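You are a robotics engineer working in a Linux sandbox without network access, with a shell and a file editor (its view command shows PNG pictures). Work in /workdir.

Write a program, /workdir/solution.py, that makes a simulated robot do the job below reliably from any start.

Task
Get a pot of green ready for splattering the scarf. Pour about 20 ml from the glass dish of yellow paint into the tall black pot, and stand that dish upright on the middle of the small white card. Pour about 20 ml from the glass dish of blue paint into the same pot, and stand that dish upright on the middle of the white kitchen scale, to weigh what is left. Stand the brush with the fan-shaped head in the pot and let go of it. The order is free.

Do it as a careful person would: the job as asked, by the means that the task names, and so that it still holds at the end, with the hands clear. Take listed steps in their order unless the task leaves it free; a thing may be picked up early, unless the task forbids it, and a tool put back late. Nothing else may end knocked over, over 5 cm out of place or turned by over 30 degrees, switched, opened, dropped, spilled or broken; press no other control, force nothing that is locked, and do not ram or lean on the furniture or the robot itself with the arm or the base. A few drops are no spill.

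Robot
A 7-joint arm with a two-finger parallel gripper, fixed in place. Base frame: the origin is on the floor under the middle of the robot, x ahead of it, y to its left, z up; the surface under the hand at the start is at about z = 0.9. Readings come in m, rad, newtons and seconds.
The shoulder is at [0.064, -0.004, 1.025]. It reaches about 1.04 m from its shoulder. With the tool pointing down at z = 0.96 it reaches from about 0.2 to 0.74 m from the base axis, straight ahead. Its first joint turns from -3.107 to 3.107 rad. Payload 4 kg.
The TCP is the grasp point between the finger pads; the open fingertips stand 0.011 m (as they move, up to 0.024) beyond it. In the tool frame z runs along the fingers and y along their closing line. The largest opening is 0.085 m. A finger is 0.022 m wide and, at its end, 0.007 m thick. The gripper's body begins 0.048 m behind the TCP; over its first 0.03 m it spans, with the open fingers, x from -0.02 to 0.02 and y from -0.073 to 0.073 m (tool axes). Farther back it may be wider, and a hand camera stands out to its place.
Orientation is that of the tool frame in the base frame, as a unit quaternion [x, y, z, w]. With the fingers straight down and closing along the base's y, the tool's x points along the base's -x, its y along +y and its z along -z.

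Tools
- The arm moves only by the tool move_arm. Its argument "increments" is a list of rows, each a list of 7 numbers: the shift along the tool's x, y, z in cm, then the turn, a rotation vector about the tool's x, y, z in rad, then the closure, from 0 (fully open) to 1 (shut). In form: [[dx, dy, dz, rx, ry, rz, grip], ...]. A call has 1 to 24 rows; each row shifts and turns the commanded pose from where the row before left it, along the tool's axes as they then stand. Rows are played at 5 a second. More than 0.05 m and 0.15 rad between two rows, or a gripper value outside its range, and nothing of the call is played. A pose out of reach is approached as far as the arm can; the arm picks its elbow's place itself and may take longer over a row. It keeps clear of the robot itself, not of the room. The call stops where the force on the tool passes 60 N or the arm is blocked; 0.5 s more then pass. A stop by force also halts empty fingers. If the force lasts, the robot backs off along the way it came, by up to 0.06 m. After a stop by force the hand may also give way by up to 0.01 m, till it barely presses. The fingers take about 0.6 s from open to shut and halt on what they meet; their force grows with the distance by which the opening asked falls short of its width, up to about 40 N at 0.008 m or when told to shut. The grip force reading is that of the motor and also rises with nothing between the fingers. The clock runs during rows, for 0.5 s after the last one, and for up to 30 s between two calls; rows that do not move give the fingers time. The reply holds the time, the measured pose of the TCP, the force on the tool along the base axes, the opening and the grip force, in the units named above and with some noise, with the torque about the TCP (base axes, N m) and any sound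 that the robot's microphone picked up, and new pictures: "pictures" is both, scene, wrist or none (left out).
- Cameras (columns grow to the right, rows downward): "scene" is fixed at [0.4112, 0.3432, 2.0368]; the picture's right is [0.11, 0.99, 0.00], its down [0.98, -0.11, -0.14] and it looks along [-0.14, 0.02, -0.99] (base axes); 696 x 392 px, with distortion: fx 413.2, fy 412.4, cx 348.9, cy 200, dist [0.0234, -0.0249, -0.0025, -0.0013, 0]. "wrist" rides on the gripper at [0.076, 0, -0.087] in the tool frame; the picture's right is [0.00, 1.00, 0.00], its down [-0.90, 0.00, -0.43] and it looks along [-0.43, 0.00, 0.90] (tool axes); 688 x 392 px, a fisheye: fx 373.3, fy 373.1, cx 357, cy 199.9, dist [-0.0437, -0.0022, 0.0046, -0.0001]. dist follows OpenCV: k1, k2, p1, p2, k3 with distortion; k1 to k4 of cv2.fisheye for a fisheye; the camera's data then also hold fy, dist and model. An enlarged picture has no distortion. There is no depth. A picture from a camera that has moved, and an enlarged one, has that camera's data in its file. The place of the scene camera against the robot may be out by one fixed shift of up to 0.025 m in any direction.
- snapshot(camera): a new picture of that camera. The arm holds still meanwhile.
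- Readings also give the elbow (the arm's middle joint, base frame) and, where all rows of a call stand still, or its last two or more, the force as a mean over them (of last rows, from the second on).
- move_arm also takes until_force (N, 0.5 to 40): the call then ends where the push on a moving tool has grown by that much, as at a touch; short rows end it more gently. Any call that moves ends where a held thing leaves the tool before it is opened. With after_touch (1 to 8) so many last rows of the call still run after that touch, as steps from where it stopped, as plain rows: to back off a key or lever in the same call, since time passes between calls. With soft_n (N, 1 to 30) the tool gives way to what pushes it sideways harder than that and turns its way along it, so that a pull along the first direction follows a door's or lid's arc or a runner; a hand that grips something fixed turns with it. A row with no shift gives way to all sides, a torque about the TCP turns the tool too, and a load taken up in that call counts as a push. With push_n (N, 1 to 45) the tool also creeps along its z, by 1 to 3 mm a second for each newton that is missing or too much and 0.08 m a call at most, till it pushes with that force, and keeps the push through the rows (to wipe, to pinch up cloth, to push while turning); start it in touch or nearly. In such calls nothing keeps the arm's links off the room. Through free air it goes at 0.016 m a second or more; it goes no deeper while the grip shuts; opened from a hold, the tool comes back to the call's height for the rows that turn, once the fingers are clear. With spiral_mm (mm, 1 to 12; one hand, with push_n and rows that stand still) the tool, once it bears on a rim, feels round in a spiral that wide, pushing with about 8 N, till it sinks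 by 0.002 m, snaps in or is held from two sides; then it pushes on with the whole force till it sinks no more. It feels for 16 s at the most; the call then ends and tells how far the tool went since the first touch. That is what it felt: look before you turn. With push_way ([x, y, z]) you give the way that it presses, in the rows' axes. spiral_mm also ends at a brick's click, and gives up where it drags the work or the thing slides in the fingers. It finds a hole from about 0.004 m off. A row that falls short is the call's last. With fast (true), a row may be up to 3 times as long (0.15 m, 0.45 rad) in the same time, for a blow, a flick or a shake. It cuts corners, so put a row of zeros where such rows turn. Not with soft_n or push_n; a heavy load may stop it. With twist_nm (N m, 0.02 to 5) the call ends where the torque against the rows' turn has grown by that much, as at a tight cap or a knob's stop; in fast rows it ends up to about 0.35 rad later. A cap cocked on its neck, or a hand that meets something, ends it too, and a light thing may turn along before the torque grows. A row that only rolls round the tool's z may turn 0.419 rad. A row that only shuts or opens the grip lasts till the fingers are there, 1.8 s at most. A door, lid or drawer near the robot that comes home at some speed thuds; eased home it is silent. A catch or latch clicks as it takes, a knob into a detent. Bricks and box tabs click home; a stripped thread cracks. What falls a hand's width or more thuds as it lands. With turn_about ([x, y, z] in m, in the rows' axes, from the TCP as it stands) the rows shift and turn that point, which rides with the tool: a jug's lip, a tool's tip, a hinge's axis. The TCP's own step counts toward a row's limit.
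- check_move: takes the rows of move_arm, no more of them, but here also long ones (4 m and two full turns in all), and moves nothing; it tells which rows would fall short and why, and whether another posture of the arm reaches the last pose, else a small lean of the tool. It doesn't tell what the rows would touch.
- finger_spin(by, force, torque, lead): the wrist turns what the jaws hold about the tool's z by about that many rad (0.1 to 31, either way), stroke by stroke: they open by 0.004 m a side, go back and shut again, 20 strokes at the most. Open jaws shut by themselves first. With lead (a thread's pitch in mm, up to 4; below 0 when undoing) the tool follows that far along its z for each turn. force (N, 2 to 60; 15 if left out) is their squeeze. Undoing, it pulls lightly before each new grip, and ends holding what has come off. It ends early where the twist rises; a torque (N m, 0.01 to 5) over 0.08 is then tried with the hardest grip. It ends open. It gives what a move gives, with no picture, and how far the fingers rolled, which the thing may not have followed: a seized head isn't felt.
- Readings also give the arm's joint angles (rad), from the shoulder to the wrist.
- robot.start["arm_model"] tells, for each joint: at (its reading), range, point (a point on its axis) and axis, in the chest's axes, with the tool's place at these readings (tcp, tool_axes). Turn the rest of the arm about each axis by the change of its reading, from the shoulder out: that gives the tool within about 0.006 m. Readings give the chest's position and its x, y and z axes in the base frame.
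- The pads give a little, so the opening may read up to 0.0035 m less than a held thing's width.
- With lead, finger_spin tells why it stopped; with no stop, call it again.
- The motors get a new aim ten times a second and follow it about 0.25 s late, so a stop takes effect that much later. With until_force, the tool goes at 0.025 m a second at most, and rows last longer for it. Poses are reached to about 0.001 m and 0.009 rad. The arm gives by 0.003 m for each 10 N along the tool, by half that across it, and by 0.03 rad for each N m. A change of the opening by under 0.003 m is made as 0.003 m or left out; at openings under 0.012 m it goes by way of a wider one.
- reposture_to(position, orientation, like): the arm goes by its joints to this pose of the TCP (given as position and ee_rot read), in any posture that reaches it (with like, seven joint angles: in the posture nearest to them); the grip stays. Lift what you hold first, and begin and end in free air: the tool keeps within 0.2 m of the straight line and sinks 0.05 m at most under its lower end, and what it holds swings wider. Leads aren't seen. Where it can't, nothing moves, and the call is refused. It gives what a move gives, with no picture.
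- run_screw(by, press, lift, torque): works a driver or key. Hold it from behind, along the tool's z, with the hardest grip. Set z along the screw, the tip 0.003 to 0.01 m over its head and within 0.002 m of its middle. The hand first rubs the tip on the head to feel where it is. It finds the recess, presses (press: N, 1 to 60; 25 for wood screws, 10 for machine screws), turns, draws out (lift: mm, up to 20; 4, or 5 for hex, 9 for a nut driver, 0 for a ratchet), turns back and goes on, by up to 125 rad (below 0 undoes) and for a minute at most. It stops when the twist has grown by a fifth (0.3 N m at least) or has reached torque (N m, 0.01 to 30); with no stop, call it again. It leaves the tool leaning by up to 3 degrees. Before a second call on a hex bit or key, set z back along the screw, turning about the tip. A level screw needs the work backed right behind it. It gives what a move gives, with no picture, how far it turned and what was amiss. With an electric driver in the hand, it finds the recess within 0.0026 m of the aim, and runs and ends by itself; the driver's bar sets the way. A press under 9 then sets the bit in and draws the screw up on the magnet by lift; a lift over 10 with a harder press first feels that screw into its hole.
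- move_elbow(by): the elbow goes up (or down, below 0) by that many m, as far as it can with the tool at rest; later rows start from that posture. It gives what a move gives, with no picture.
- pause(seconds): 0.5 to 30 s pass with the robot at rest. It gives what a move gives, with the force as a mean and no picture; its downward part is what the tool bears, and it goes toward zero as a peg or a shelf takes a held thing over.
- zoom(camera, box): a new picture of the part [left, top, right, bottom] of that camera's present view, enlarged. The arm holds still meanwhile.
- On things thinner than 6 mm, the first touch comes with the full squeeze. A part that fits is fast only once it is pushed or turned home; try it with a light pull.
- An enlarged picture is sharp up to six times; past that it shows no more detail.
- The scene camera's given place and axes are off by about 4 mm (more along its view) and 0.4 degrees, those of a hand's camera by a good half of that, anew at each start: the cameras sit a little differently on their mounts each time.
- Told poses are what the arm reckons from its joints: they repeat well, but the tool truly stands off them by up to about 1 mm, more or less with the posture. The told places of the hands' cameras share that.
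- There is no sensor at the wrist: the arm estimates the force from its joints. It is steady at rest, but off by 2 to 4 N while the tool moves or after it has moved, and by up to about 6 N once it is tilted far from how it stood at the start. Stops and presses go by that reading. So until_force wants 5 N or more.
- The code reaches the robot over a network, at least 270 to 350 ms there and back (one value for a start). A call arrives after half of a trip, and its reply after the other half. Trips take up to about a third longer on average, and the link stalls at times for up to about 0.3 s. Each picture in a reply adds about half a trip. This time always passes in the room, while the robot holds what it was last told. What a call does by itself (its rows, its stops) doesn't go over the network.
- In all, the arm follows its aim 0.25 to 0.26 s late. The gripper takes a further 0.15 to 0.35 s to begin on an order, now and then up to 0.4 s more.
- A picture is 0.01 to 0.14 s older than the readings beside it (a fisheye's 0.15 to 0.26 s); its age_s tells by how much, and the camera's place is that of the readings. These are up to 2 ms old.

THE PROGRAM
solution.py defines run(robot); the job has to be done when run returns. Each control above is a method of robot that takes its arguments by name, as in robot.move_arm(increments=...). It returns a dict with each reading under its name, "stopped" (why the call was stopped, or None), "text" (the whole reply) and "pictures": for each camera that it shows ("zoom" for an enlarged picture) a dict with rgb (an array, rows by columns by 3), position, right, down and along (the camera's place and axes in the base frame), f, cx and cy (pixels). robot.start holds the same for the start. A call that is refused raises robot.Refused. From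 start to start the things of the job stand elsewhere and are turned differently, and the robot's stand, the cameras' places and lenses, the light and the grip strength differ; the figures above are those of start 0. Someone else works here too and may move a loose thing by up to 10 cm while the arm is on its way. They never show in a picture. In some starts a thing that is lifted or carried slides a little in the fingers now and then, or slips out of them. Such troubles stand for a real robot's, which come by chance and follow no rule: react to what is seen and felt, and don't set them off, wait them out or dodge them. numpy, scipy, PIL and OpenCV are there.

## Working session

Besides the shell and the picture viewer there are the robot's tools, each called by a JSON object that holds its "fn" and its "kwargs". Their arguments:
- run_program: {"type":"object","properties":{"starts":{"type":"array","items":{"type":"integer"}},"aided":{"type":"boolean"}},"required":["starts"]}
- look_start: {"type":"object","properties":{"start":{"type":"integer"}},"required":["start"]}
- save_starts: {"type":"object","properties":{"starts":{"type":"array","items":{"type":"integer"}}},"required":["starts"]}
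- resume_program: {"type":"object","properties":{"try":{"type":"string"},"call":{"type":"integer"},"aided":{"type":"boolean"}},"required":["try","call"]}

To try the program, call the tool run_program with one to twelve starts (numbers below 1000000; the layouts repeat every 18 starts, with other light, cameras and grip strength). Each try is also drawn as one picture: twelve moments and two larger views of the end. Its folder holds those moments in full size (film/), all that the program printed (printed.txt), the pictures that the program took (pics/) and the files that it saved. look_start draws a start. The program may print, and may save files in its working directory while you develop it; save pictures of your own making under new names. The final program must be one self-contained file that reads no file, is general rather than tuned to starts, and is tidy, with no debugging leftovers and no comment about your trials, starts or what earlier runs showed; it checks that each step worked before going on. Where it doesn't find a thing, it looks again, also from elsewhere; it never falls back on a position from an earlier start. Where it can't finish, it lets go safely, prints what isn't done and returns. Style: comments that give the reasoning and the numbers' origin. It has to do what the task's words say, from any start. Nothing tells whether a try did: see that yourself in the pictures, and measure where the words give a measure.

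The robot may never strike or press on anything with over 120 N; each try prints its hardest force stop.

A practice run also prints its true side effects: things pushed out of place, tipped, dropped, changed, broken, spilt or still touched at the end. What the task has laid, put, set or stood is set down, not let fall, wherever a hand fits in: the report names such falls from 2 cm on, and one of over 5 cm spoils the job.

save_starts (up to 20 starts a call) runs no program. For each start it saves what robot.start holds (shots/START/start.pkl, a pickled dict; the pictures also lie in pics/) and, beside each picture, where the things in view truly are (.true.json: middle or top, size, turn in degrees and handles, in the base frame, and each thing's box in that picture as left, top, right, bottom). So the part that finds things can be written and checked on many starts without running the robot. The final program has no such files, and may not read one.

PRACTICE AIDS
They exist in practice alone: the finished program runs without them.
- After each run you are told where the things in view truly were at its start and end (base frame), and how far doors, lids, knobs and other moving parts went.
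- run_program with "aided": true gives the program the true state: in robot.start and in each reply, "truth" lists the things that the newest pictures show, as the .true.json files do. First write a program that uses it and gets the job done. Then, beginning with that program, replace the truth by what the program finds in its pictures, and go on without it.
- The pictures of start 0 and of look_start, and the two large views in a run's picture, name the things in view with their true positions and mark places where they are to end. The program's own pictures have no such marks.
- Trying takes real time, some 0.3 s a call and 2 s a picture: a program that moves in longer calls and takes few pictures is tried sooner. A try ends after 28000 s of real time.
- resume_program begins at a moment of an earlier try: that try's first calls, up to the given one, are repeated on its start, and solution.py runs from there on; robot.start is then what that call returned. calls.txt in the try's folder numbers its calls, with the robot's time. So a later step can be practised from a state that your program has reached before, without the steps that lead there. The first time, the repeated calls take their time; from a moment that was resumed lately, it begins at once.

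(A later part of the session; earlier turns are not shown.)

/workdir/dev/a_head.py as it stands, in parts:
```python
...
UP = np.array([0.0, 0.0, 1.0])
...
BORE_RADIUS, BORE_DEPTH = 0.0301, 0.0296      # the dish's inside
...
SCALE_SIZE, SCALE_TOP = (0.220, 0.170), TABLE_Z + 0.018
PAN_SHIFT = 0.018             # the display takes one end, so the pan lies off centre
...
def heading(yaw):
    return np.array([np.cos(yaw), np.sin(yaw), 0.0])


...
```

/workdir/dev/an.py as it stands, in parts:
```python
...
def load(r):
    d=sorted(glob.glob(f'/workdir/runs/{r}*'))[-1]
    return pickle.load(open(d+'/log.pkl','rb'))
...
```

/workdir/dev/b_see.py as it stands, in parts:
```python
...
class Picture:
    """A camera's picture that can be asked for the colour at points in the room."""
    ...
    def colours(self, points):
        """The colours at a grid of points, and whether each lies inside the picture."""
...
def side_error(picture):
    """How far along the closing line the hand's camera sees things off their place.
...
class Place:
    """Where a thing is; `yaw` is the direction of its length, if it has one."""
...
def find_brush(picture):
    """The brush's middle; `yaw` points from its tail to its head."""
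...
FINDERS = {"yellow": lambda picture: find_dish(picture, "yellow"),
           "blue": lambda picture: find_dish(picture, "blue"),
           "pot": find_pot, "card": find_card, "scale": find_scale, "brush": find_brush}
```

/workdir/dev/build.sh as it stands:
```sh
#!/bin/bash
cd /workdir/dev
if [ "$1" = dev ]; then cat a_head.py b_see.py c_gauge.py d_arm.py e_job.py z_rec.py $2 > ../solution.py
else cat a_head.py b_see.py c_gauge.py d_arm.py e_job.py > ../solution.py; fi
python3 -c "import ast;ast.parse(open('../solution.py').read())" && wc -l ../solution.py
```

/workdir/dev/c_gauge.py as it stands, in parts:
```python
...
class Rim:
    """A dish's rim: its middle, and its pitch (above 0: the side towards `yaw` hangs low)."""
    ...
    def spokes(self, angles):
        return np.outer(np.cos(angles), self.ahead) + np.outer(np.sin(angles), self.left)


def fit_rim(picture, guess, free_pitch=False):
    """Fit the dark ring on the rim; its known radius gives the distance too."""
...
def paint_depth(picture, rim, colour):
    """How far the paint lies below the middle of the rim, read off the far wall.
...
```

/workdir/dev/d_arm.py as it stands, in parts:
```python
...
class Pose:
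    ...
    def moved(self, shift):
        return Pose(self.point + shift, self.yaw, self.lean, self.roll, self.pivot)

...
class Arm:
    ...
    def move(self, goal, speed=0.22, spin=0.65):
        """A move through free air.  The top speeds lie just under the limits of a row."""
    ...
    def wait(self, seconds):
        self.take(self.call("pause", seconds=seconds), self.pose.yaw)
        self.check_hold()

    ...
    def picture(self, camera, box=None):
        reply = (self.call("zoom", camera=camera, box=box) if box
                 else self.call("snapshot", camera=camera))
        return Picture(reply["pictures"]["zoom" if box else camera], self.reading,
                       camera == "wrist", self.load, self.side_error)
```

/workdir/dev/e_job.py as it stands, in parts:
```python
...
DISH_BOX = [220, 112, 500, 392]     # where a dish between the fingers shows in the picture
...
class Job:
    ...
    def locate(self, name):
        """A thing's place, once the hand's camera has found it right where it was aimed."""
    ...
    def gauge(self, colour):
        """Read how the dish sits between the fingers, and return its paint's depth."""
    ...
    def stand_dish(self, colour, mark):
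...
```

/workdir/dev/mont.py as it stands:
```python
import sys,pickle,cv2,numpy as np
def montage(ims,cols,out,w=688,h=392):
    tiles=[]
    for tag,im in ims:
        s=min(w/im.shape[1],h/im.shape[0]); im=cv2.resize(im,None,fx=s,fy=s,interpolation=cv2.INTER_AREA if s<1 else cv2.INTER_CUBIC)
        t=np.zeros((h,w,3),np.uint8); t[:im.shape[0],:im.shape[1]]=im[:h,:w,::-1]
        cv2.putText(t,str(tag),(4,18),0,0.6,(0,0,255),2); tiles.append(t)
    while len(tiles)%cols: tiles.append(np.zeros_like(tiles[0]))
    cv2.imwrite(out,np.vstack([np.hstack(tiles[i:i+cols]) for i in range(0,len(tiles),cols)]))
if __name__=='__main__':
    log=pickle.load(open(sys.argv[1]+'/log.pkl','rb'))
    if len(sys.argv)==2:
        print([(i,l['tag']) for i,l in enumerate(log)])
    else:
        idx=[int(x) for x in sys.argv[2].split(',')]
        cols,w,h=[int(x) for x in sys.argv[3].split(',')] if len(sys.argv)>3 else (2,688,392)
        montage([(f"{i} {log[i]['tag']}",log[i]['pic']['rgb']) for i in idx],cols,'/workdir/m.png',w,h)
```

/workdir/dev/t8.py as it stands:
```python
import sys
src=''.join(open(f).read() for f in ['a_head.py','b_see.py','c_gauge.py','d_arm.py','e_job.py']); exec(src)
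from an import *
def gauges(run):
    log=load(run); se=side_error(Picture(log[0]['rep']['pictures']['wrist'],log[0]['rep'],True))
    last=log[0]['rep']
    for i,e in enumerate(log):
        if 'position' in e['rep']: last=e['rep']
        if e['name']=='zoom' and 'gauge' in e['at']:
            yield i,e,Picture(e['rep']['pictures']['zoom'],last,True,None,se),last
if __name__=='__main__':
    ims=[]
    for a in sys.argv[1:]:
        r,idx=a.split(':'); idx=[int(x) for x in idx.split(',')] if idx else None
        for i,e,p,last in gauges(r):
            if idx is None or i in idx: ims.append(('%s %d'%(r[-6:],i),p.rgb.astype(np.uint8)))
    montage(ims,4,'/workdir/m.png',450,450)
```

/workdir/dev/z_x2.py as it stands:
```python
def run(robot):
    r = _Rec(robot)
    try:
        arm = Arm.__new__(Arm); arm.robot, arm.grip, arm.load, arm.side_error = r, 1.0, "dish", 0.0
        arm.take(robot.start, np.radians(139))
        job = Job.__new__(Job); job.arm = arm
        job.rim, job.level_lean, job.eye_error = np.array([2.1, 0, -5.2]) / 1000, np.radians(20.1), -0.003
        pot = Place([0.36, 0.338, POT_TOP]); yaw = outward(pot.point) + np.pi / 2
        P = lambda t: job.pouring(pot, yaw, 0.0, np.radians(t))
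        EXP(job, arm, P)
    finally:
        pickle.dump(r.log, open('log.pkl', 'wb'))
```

View /workdir/m.png

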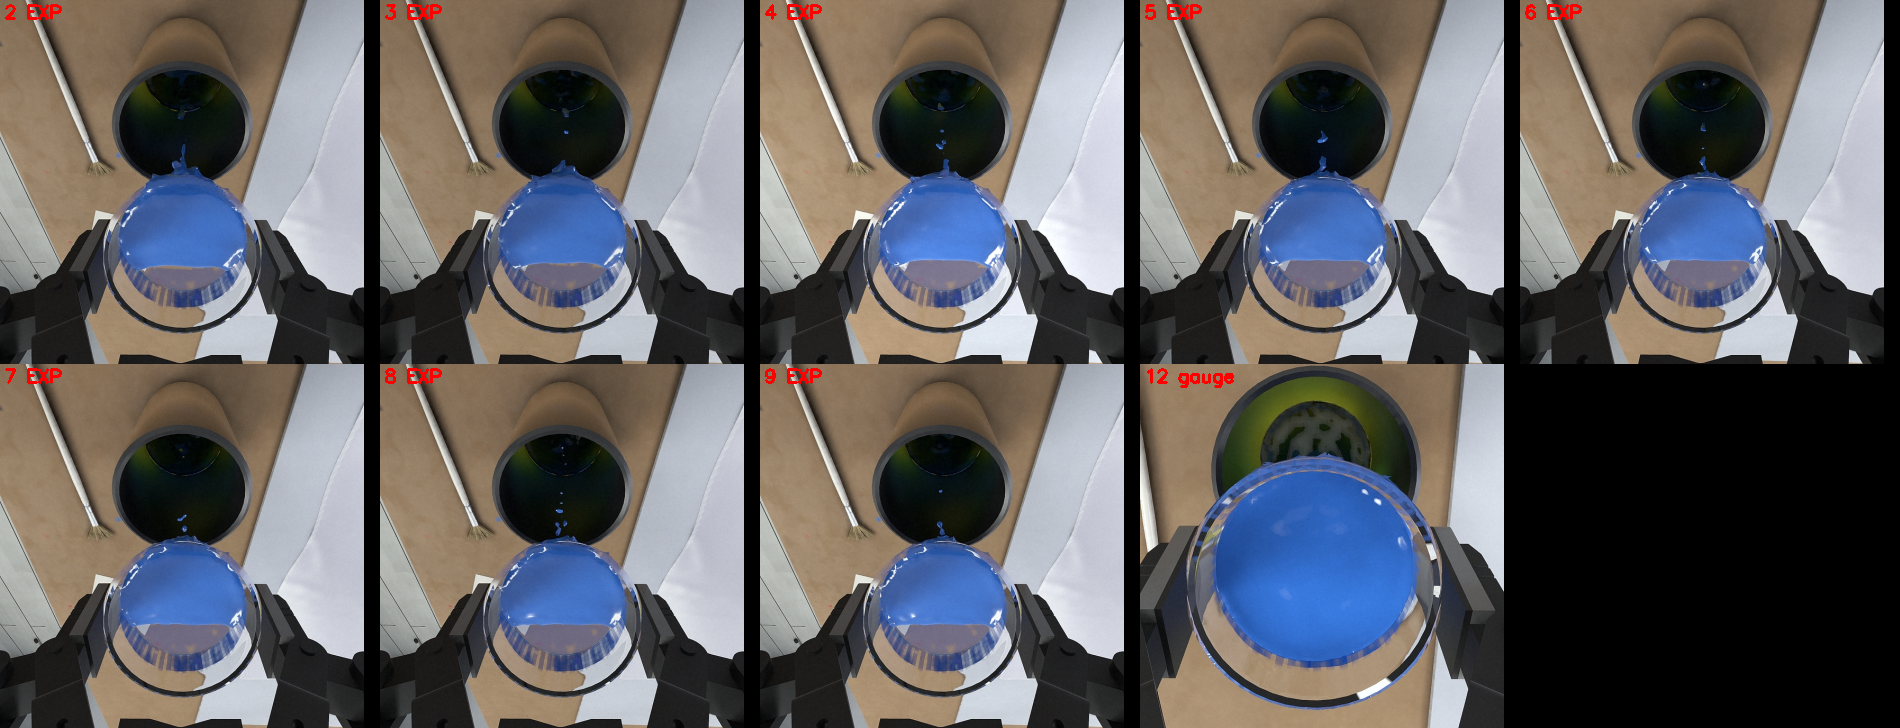

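```bash
cd /workdir/dev; cat > z_x3.py <<'E'
def EXP(job, arm, P):
    arm.move(P(36.7), spin=0.22)
    arm.wait(5.0)
    arm.picture("wrist", DISH_BOX)
    arm.move(P(0), spin=0.26); arm.wait(1.0)
    job.gauge("blue")
    arm.move(P(0).moved(0.03 * UP))
    job.gauge("blue")
    job.places = {"scale": Place([0.078, 0.53, SCALE_TOP], np.radians(45))}
    job.stand_dish("blue", "scale")
    job.locate("scale")
E
./build.sh dev "z_x2.py z_x3.py"
```

```text
1082 ../solution.py
```

{"fn": "resume_program", "kwargs": {"try": "009_start10", "call": 102, "aided": true}}

```text
start 10: the program ran to its end; ended at 217 s after 21 calls; force stops 0; side effects: none; picture: runs/011_start10/film.png
truly, at the start (base frame, m): yellow paint dish middle [0.472, 0.249, 0.918], turned -154.0 degrees; brush pot middle [0.36, 0.338, 0.962], turned 142.0 degrees; blank gift card middle [0.501, 0.103, 0.9], turned -151.0 degrees; blue paint dish middle [0.206, 0.429, 0.918], turned -121.0 degrees; kitchen scale pan top [0.09, 0.543, 0.918], turned -45.0 degrees; fan brush middle [0.313, 0.227, 0.904], turned -36.0 degrees
truly, at the end (base frame, m): yellow paint dish middle [0.501, 0.103, 0.919], turned -152.0 degrees; brush pot middle [0.36, 0.338, 0.962], turned 142.0 degrees; blank gift card middle [0.501, 0.103, 0.9], turned -151.0 degrees; blue paint dish middle [0.09, 0.543, 0.936], turned -130.0 degrees; kitchen scale pan top [0.09, 0.543, 0.918], turned -45.0 degrees; fan brush middle [0.313, 0.227, 0.904], turned -36.0 degrees; kitchen scale tare button middle [0.056, 0.431, 0.919], slid to -0.0 (shut 0.0, open 0.002); kitchen scale middle [0.078, 0.53, 0.909], turned -45.0 degrees
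truly, parts that move: kitchen scale tare button slides from 0 (shut) to 2 (open) mm: -0 at the start, -0 to -0 on the way, -0 at the end
  gauge t=190 EXP blue rim [ 1.6  0.  -5.1] lean 20.2 depth 17.8
  gauge t=192 EXP blue rim [ 2.1  0.  -4.7] lean 20.1 depth 18.0
  gauge t=198 stand_dish blue rim [ 2.3 -0.  -5.2] lean 19.9 depth 16.5
  gauge t=211 stand_dish blue rim [ 2.1 -0.  -4.7] lean 19.8 depth 17.7
```

```bash
cd /workdir/dev; python3 an.py 011 pics all 4,480,480
```

```text
(no output)
```

View /workdir/m.png

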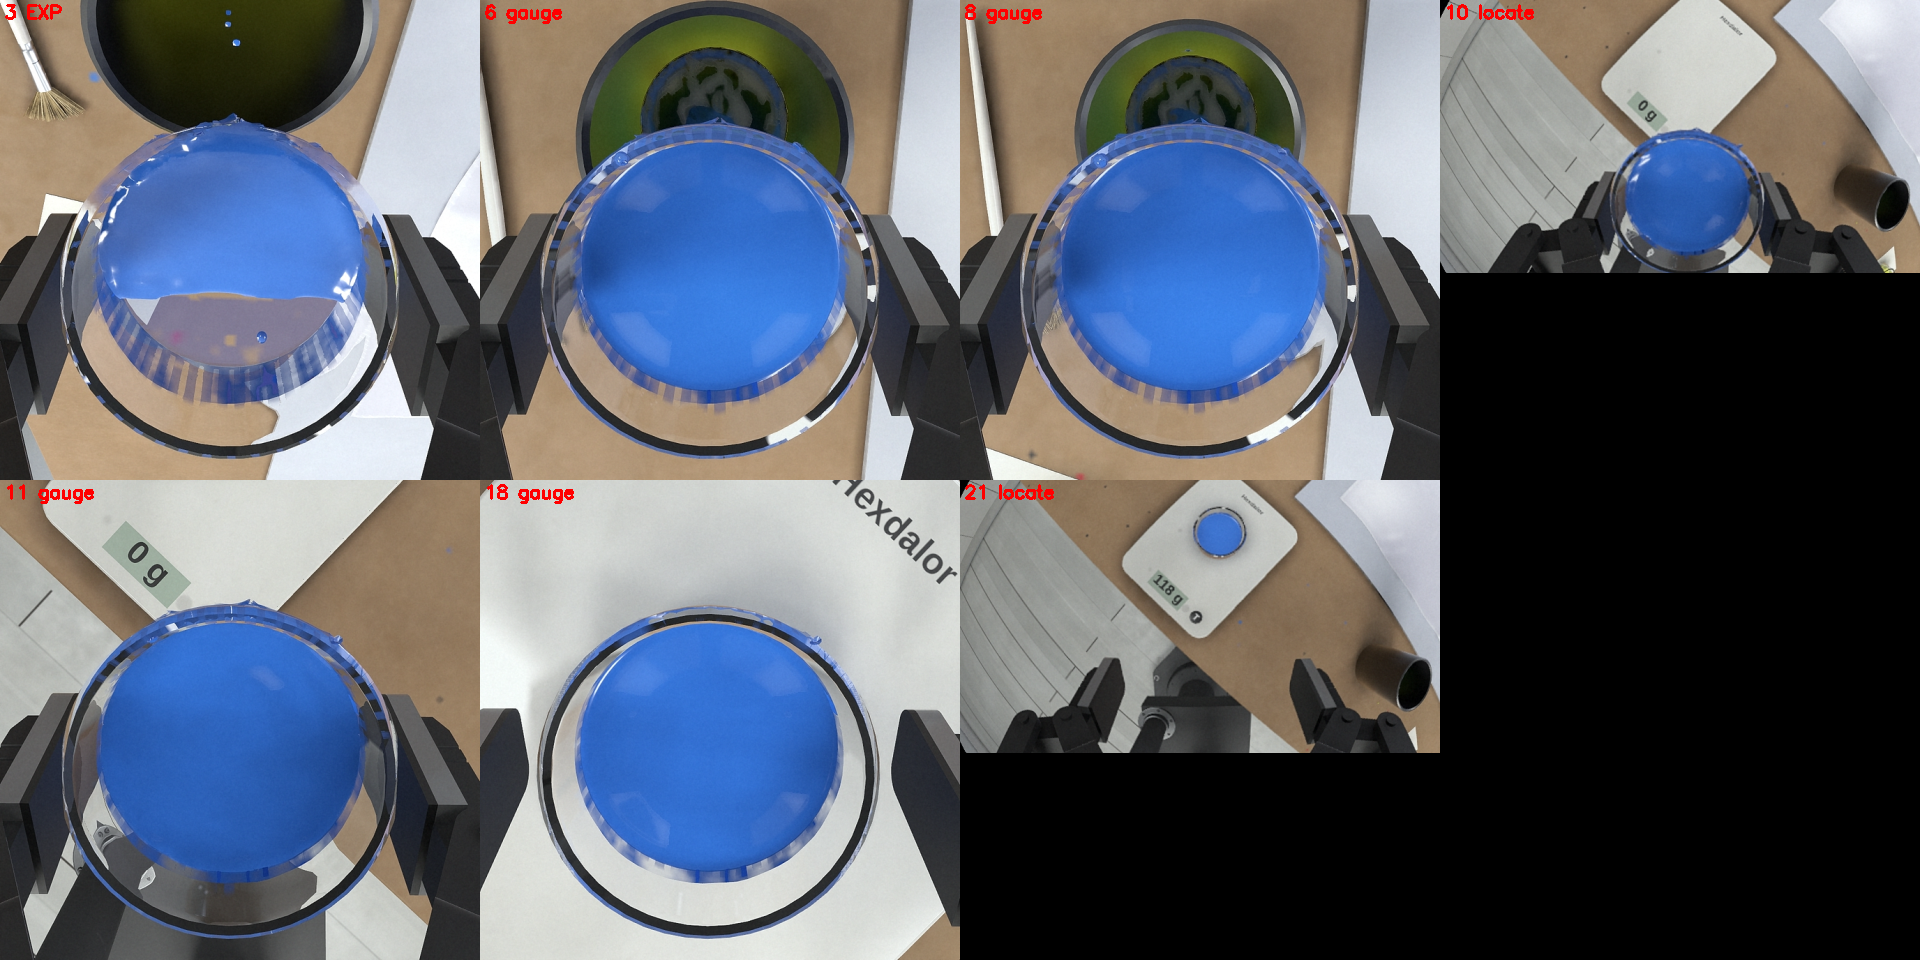

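```bash
cd /workdir/dev; cat > t9.py <<'E'
from t8 import *
import an
def gz(run):
    log=load(run); last=log[0]['rep']
    for i,e in enumerate(log):
        if 'elbow' in e['rep']: last=e['rep']
        if e['name']=='zoom' and 'gauge' in e['at']:
            pic=Picture(e['rep']['pictures']['zoom'],last,True)
            R=pic.axes; yaw=np.arctan2(R[0,1],-R[1,1])
            for dz in (0.006,-0.012):
                rim=fit_rim(pic,Rim(pic.tcp+[0,0,dz],yaw),last['opening']<0.08)
                if rim: break
            if rim is None: continue
            c=pic.rgb[400,344]; name='blue' if c[2]>c[0] else 'yellow'
            yield i,e,pic,rim,name
def unroll(picture,rim,lo=60,hi=300):
    wall = rim.centre + BORE_RADIUS * rim.spokes(np.radians(np.arange(lo, hi+.1, 0.5)))
    depths = np.arange(0.004, 0.034, 0.0001)
    down = (wall[:, 2, None] - rim.centre[2] + depths) / rim.axis[2]
    rgb, inside = picture.colours(wall[:, None] - down[..., None] * rim.axis)
    return rgb.transpose(1,0,2)
if __name__=='__main__':
    ims=[]
    for a in sys.argv[1:]:
        r,idx=a.split(':'); idx=[int(x) for x in idx.split(',')] if idx else None
        for i,e,pic,rim,name in gz(r):
            if idx is None or i in idx:
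                d=paint_depth(pic,rim,name); im=unroll(pic,rim).astype(np.uint8).copy()
                for k in (10,15,20,25): im[int(k*10-40),::8]=(255,0,0)
                ims.append(('%s %d %.1f p%.1f'%(r,i,d*1000,np.degrees(rim.pitch)),im))
    montage(ims,4,'/workdir/m.png',481,300)
E
python3 t9.py 011: 010: 009_start10:92,106,130 008_start7:56,64,71,79,82,89 008_start5:25,71
```

```text
(no output)
```

View /workdir/m.png

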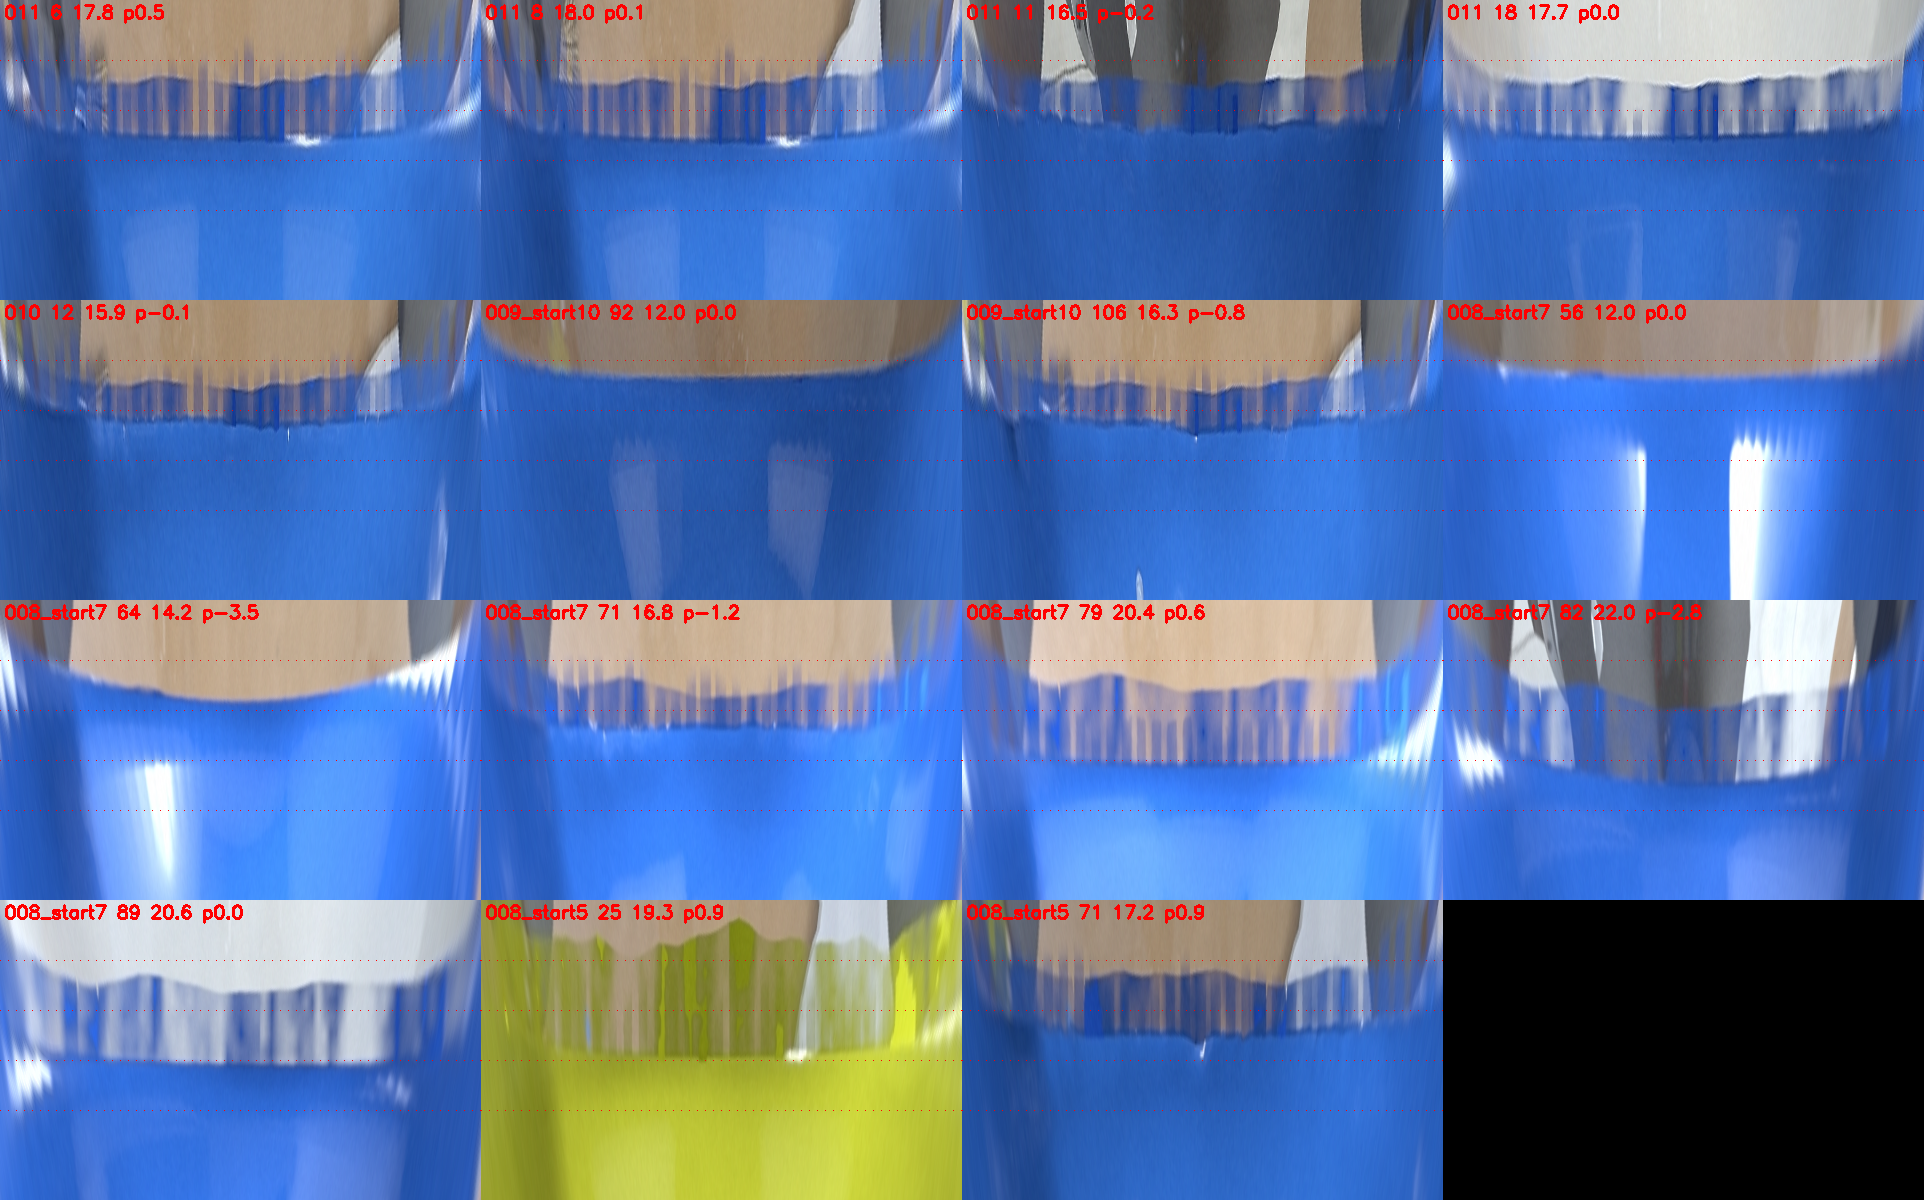

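```bash
cd /workdir/dev; cat > t10.py <<'E'
from t8 import *
ims=[]
for run in sys.argv[1:]:
    log=load(run); se=side_error(Picture(log[0]['rep']['pictures']['wrist'],log[0]['rep'],True)); last=log[0]['rep']; T={}
    nd=0
    for i,e in enumerate(log):
        if 'elbow' in e['rep']: last=e['rep']
        for t in e['rep'].get('truth') or []: T[t['name']]=np.array(t.get('centre',t.get('top')))
        if e['name']=='snapshot' and '_f:' in e['at'] and log[i+1]['name']=='move_arm' and 'feel' in log[i+1]['at']:
            ld='dish' if last['opening']>0.06 and last['opening']<0.075 else 'brush' if last['opening']<0.012 else None
            p=Picture(e['rep']['pictures']['wrist'],last,True,ld,se)
            if 'pick_dish' in e['at']: names=['yellow','blue']
            elif 'set_down' in e['at']: names=['card','scale']
            elif 'pick_brush' in e['at']: names=['brush']
            else: names=['pot']
            s=''
            for n in names:
                pl=FINDERS[n](p); tn={'yellow':'yellow paint dish','blue':'blue paint dish','card':'blank gift card','scale':'kitchen scale pan','brush':'fan brush','pot':'brush pot'}[n]
                if pl: s+=' %s %.2f %s'%(n,pl.score,np.round((pl.point+(n=='scale')*PAN_SHIFT*heading(pl.yaw)-T[tn])[:2]*1000))
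            print(run,i,names,s)
            ims.append(('%d %s'%(i,s),e['rep']['pictures']['wrist']['rgb']))
montage(ims,4,'/workdir/m.png',480,274)
E
python3 t10.py 009_start9 009_start10 009_start11 009_start12
```

```text
009_start9 8 ['yellow', 'blue']  yellow 0.90 [1. 1.]
009_start9 73 ['card', 'scale'] 
009_start9 89 ['yellow', 'blue']  blue 0.90 [ 0. -1.]
009_start9 129 ['card', 'scale'] 
009_start9 146 ['brush'] 
009_start9 161 ['pot'] 
009_start10 8 ['yellow', 'blue']  yellow 0.90 [1. 0.]
009_start10 73 ['card', 'scale'] 
009_start10 89 ['yellow', 'blue']  blue 0.90 [ 1. -1.]
009_start10 152 ['card', 'scale'] 
009_start10 180 ['brush'] 
009_start10 195 ['pot'] 
009_start11 8 ['yellow', 'blue']  yellow 0.90 [ 1. -0.]
009_start11 50 ['card', 'scale'] 
009_start11 66 ['yellow', 'blue']  blue 0.90 [ 1. -1.]
009_start11 106 ['card', 'scale'] 
009_start11 123 ['brush'] 
009_start11 138 ['pot'] 
009_start12 8 ['yellow', 'blue']  yellow 0.90 [-1.  1.]
009_start12 50 ['card', 'scale'] 
009_start12 66 ['yellow', 'blue']  blue 0.90 [-1. -0.]
009_start12 129 ['card', 'scale'] 
009_start12 155 ['brush'] 
009_start12 176 ['brush'] 
009_start12 192 ['pot'] 
```

View /workdir/m.png

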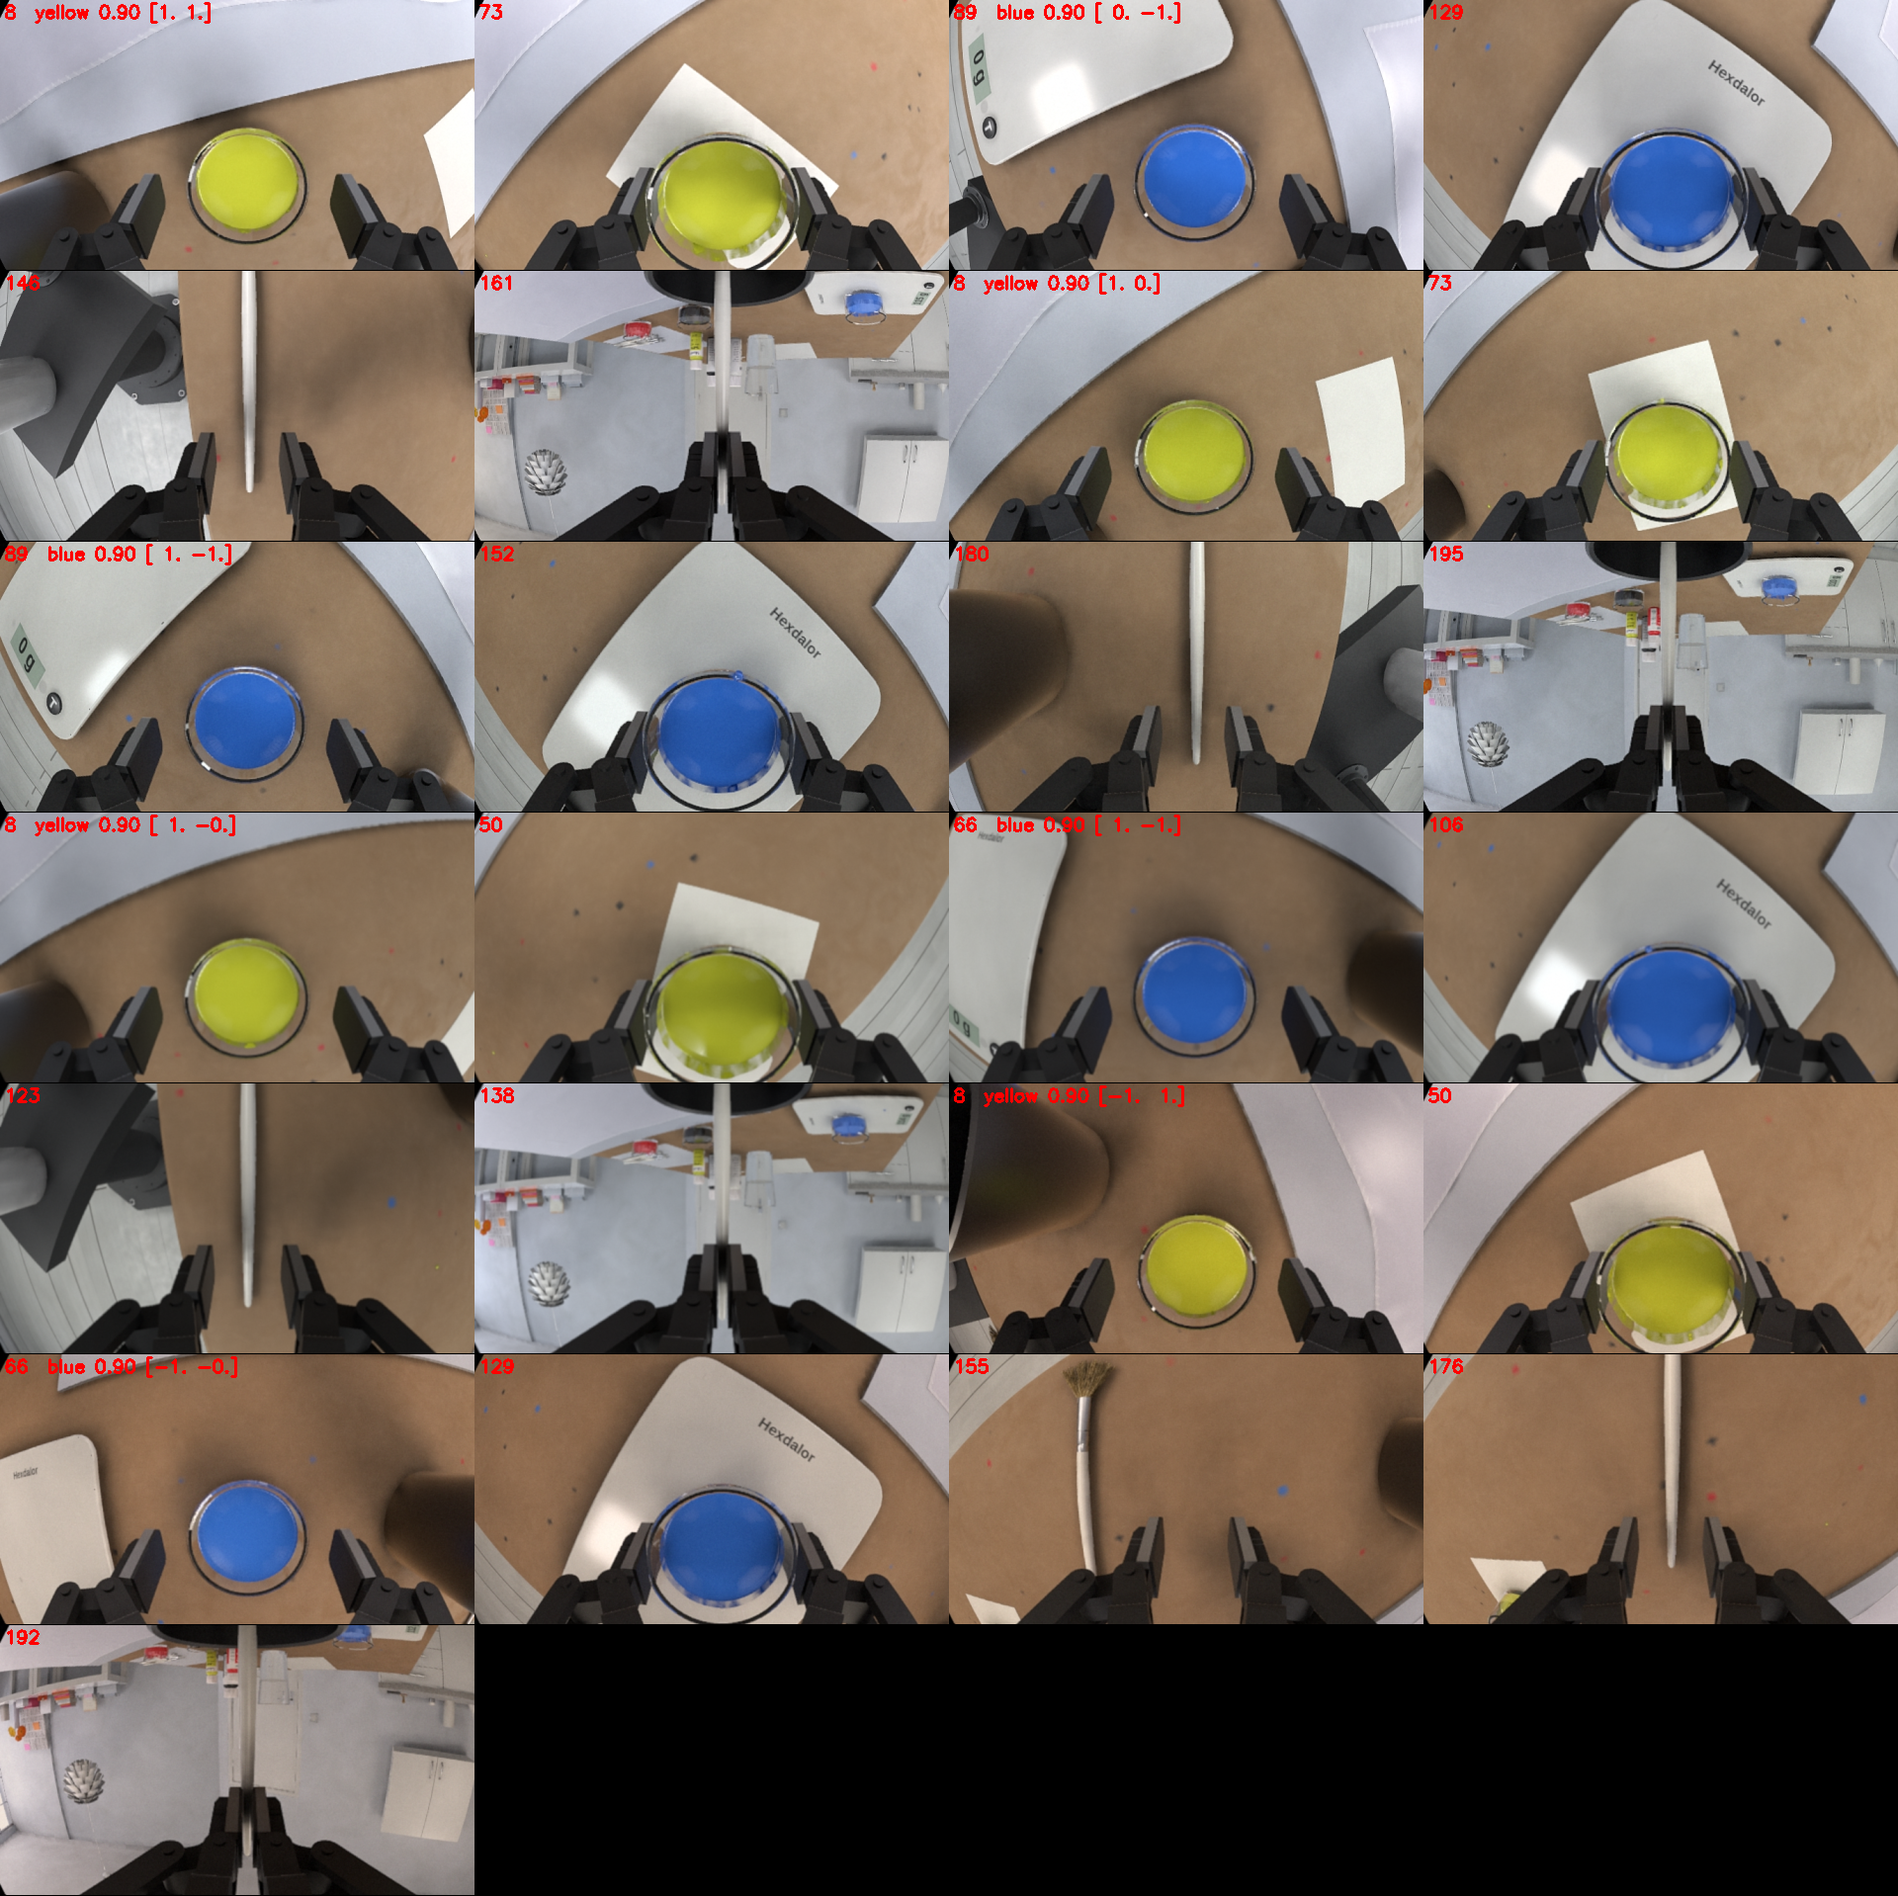

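```bash
cd /workdir/dev; cat > t11.py <<'E'
from t8 import *
def pics(run,pred):
    log=load(run); se=side_error(Picture(log[0]['rep']['pictures']['wrist'],log[0]['rep'],True)); last=log[0]['rep']; T={}
    for i,e in enumerate(log):
        if 'elbow' in e['rep']: last=e['rep']
        for t in e['rep'].get('truth') or []: T[t['name']]=t
        if e['name']=='snapshot' and e['kw']['camera']=='wrist' and pred(log,i,e):
            ld='dish' if last['opening']>0.06 and last['opening']<0.075 else 'brush' if last['opening']<0.012 else None
            yield i,e,Picture(e['rep']['pictures']['wrist'],last,True,ld,se),dict(T)
if __name__=='__main__':
    ims=[]
    _tb=trace_brush
    import t8
    def tb(p,b):
        print('   coarse score %.2f'%b.score,b.point,np.degrees(b.yaw)); return _tb(p,b)
    t8.trace_brush=tb
    for run in sys.argv[1:]:
        for i,e,p,T in pics(run,lambda log,i,e:'pick_brush' in e['at'] and '_f:' not in e['at']):
            b=find_brush(p); t=T['fan brush']
            print(run,i,e['at'].split('>')[-2],b and (round(b.score,2),np.round((b.point-t['centre'])*1000),round(np.degrees(b.yaw))),t['centre'])
            ims.append((i,e['rep']['pictures']['wrist']['rgb']))
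    montage(ims,3,'/workdir/m.png',640,365)
E
python3 t11.py 009_start12
```

```text
   coarse score 0.93 [ 0.4875 -0.165   0.904 ] 156.0
009_start12 140 locate:717 (np.float32(1.71), array([ 1., -2.,  0.]), 158) [0.463, -0.154, 0.904]
   coarse score 0.95 [ 0.4625 -0.155   0.904 ] 156.0
009_start12 144 confirm:728 None [0.463, -0.154, 0.904]
   coarse score 0.95 [ 0.48875 -0.165    0.904  ] 156.0
009_start12 148 locate:717 (np.float32(1.64), array([ 2., -2.,  0.]), 158) [0.463, -0.154, 0.904]
   coarse score 0.95 [ 0.46125 -0.155    0.904  ] 156.0
009_start12 152 confirm:728 (np.float32(1.65), array([-0., -1.,  0.]), 158) [0.463, -0.154, 0.904]
   coarse score 0.86 [ 0.475  -0.2325  0.904 ] 156.0
009_start12 165 locate:717 None [0.489, -0.238, 0.904]
   coarse score 0.99 [ 0.48625 -0.2375   0.904  ] 156.0
009_start12 168 locate:717 (np.float32(1.68), array([ 2., -2.,  0.]), 155) [0.489, -0.238, 0.904]
   coarse score 0.96 [ 0.48625 -0.2375   0.904  ] 156.0
009_start12 173 confirm:728 (np.float32(1.74), array([-1., -1.,  0.]), 155) [0.489, -0.238, 0.904]
```

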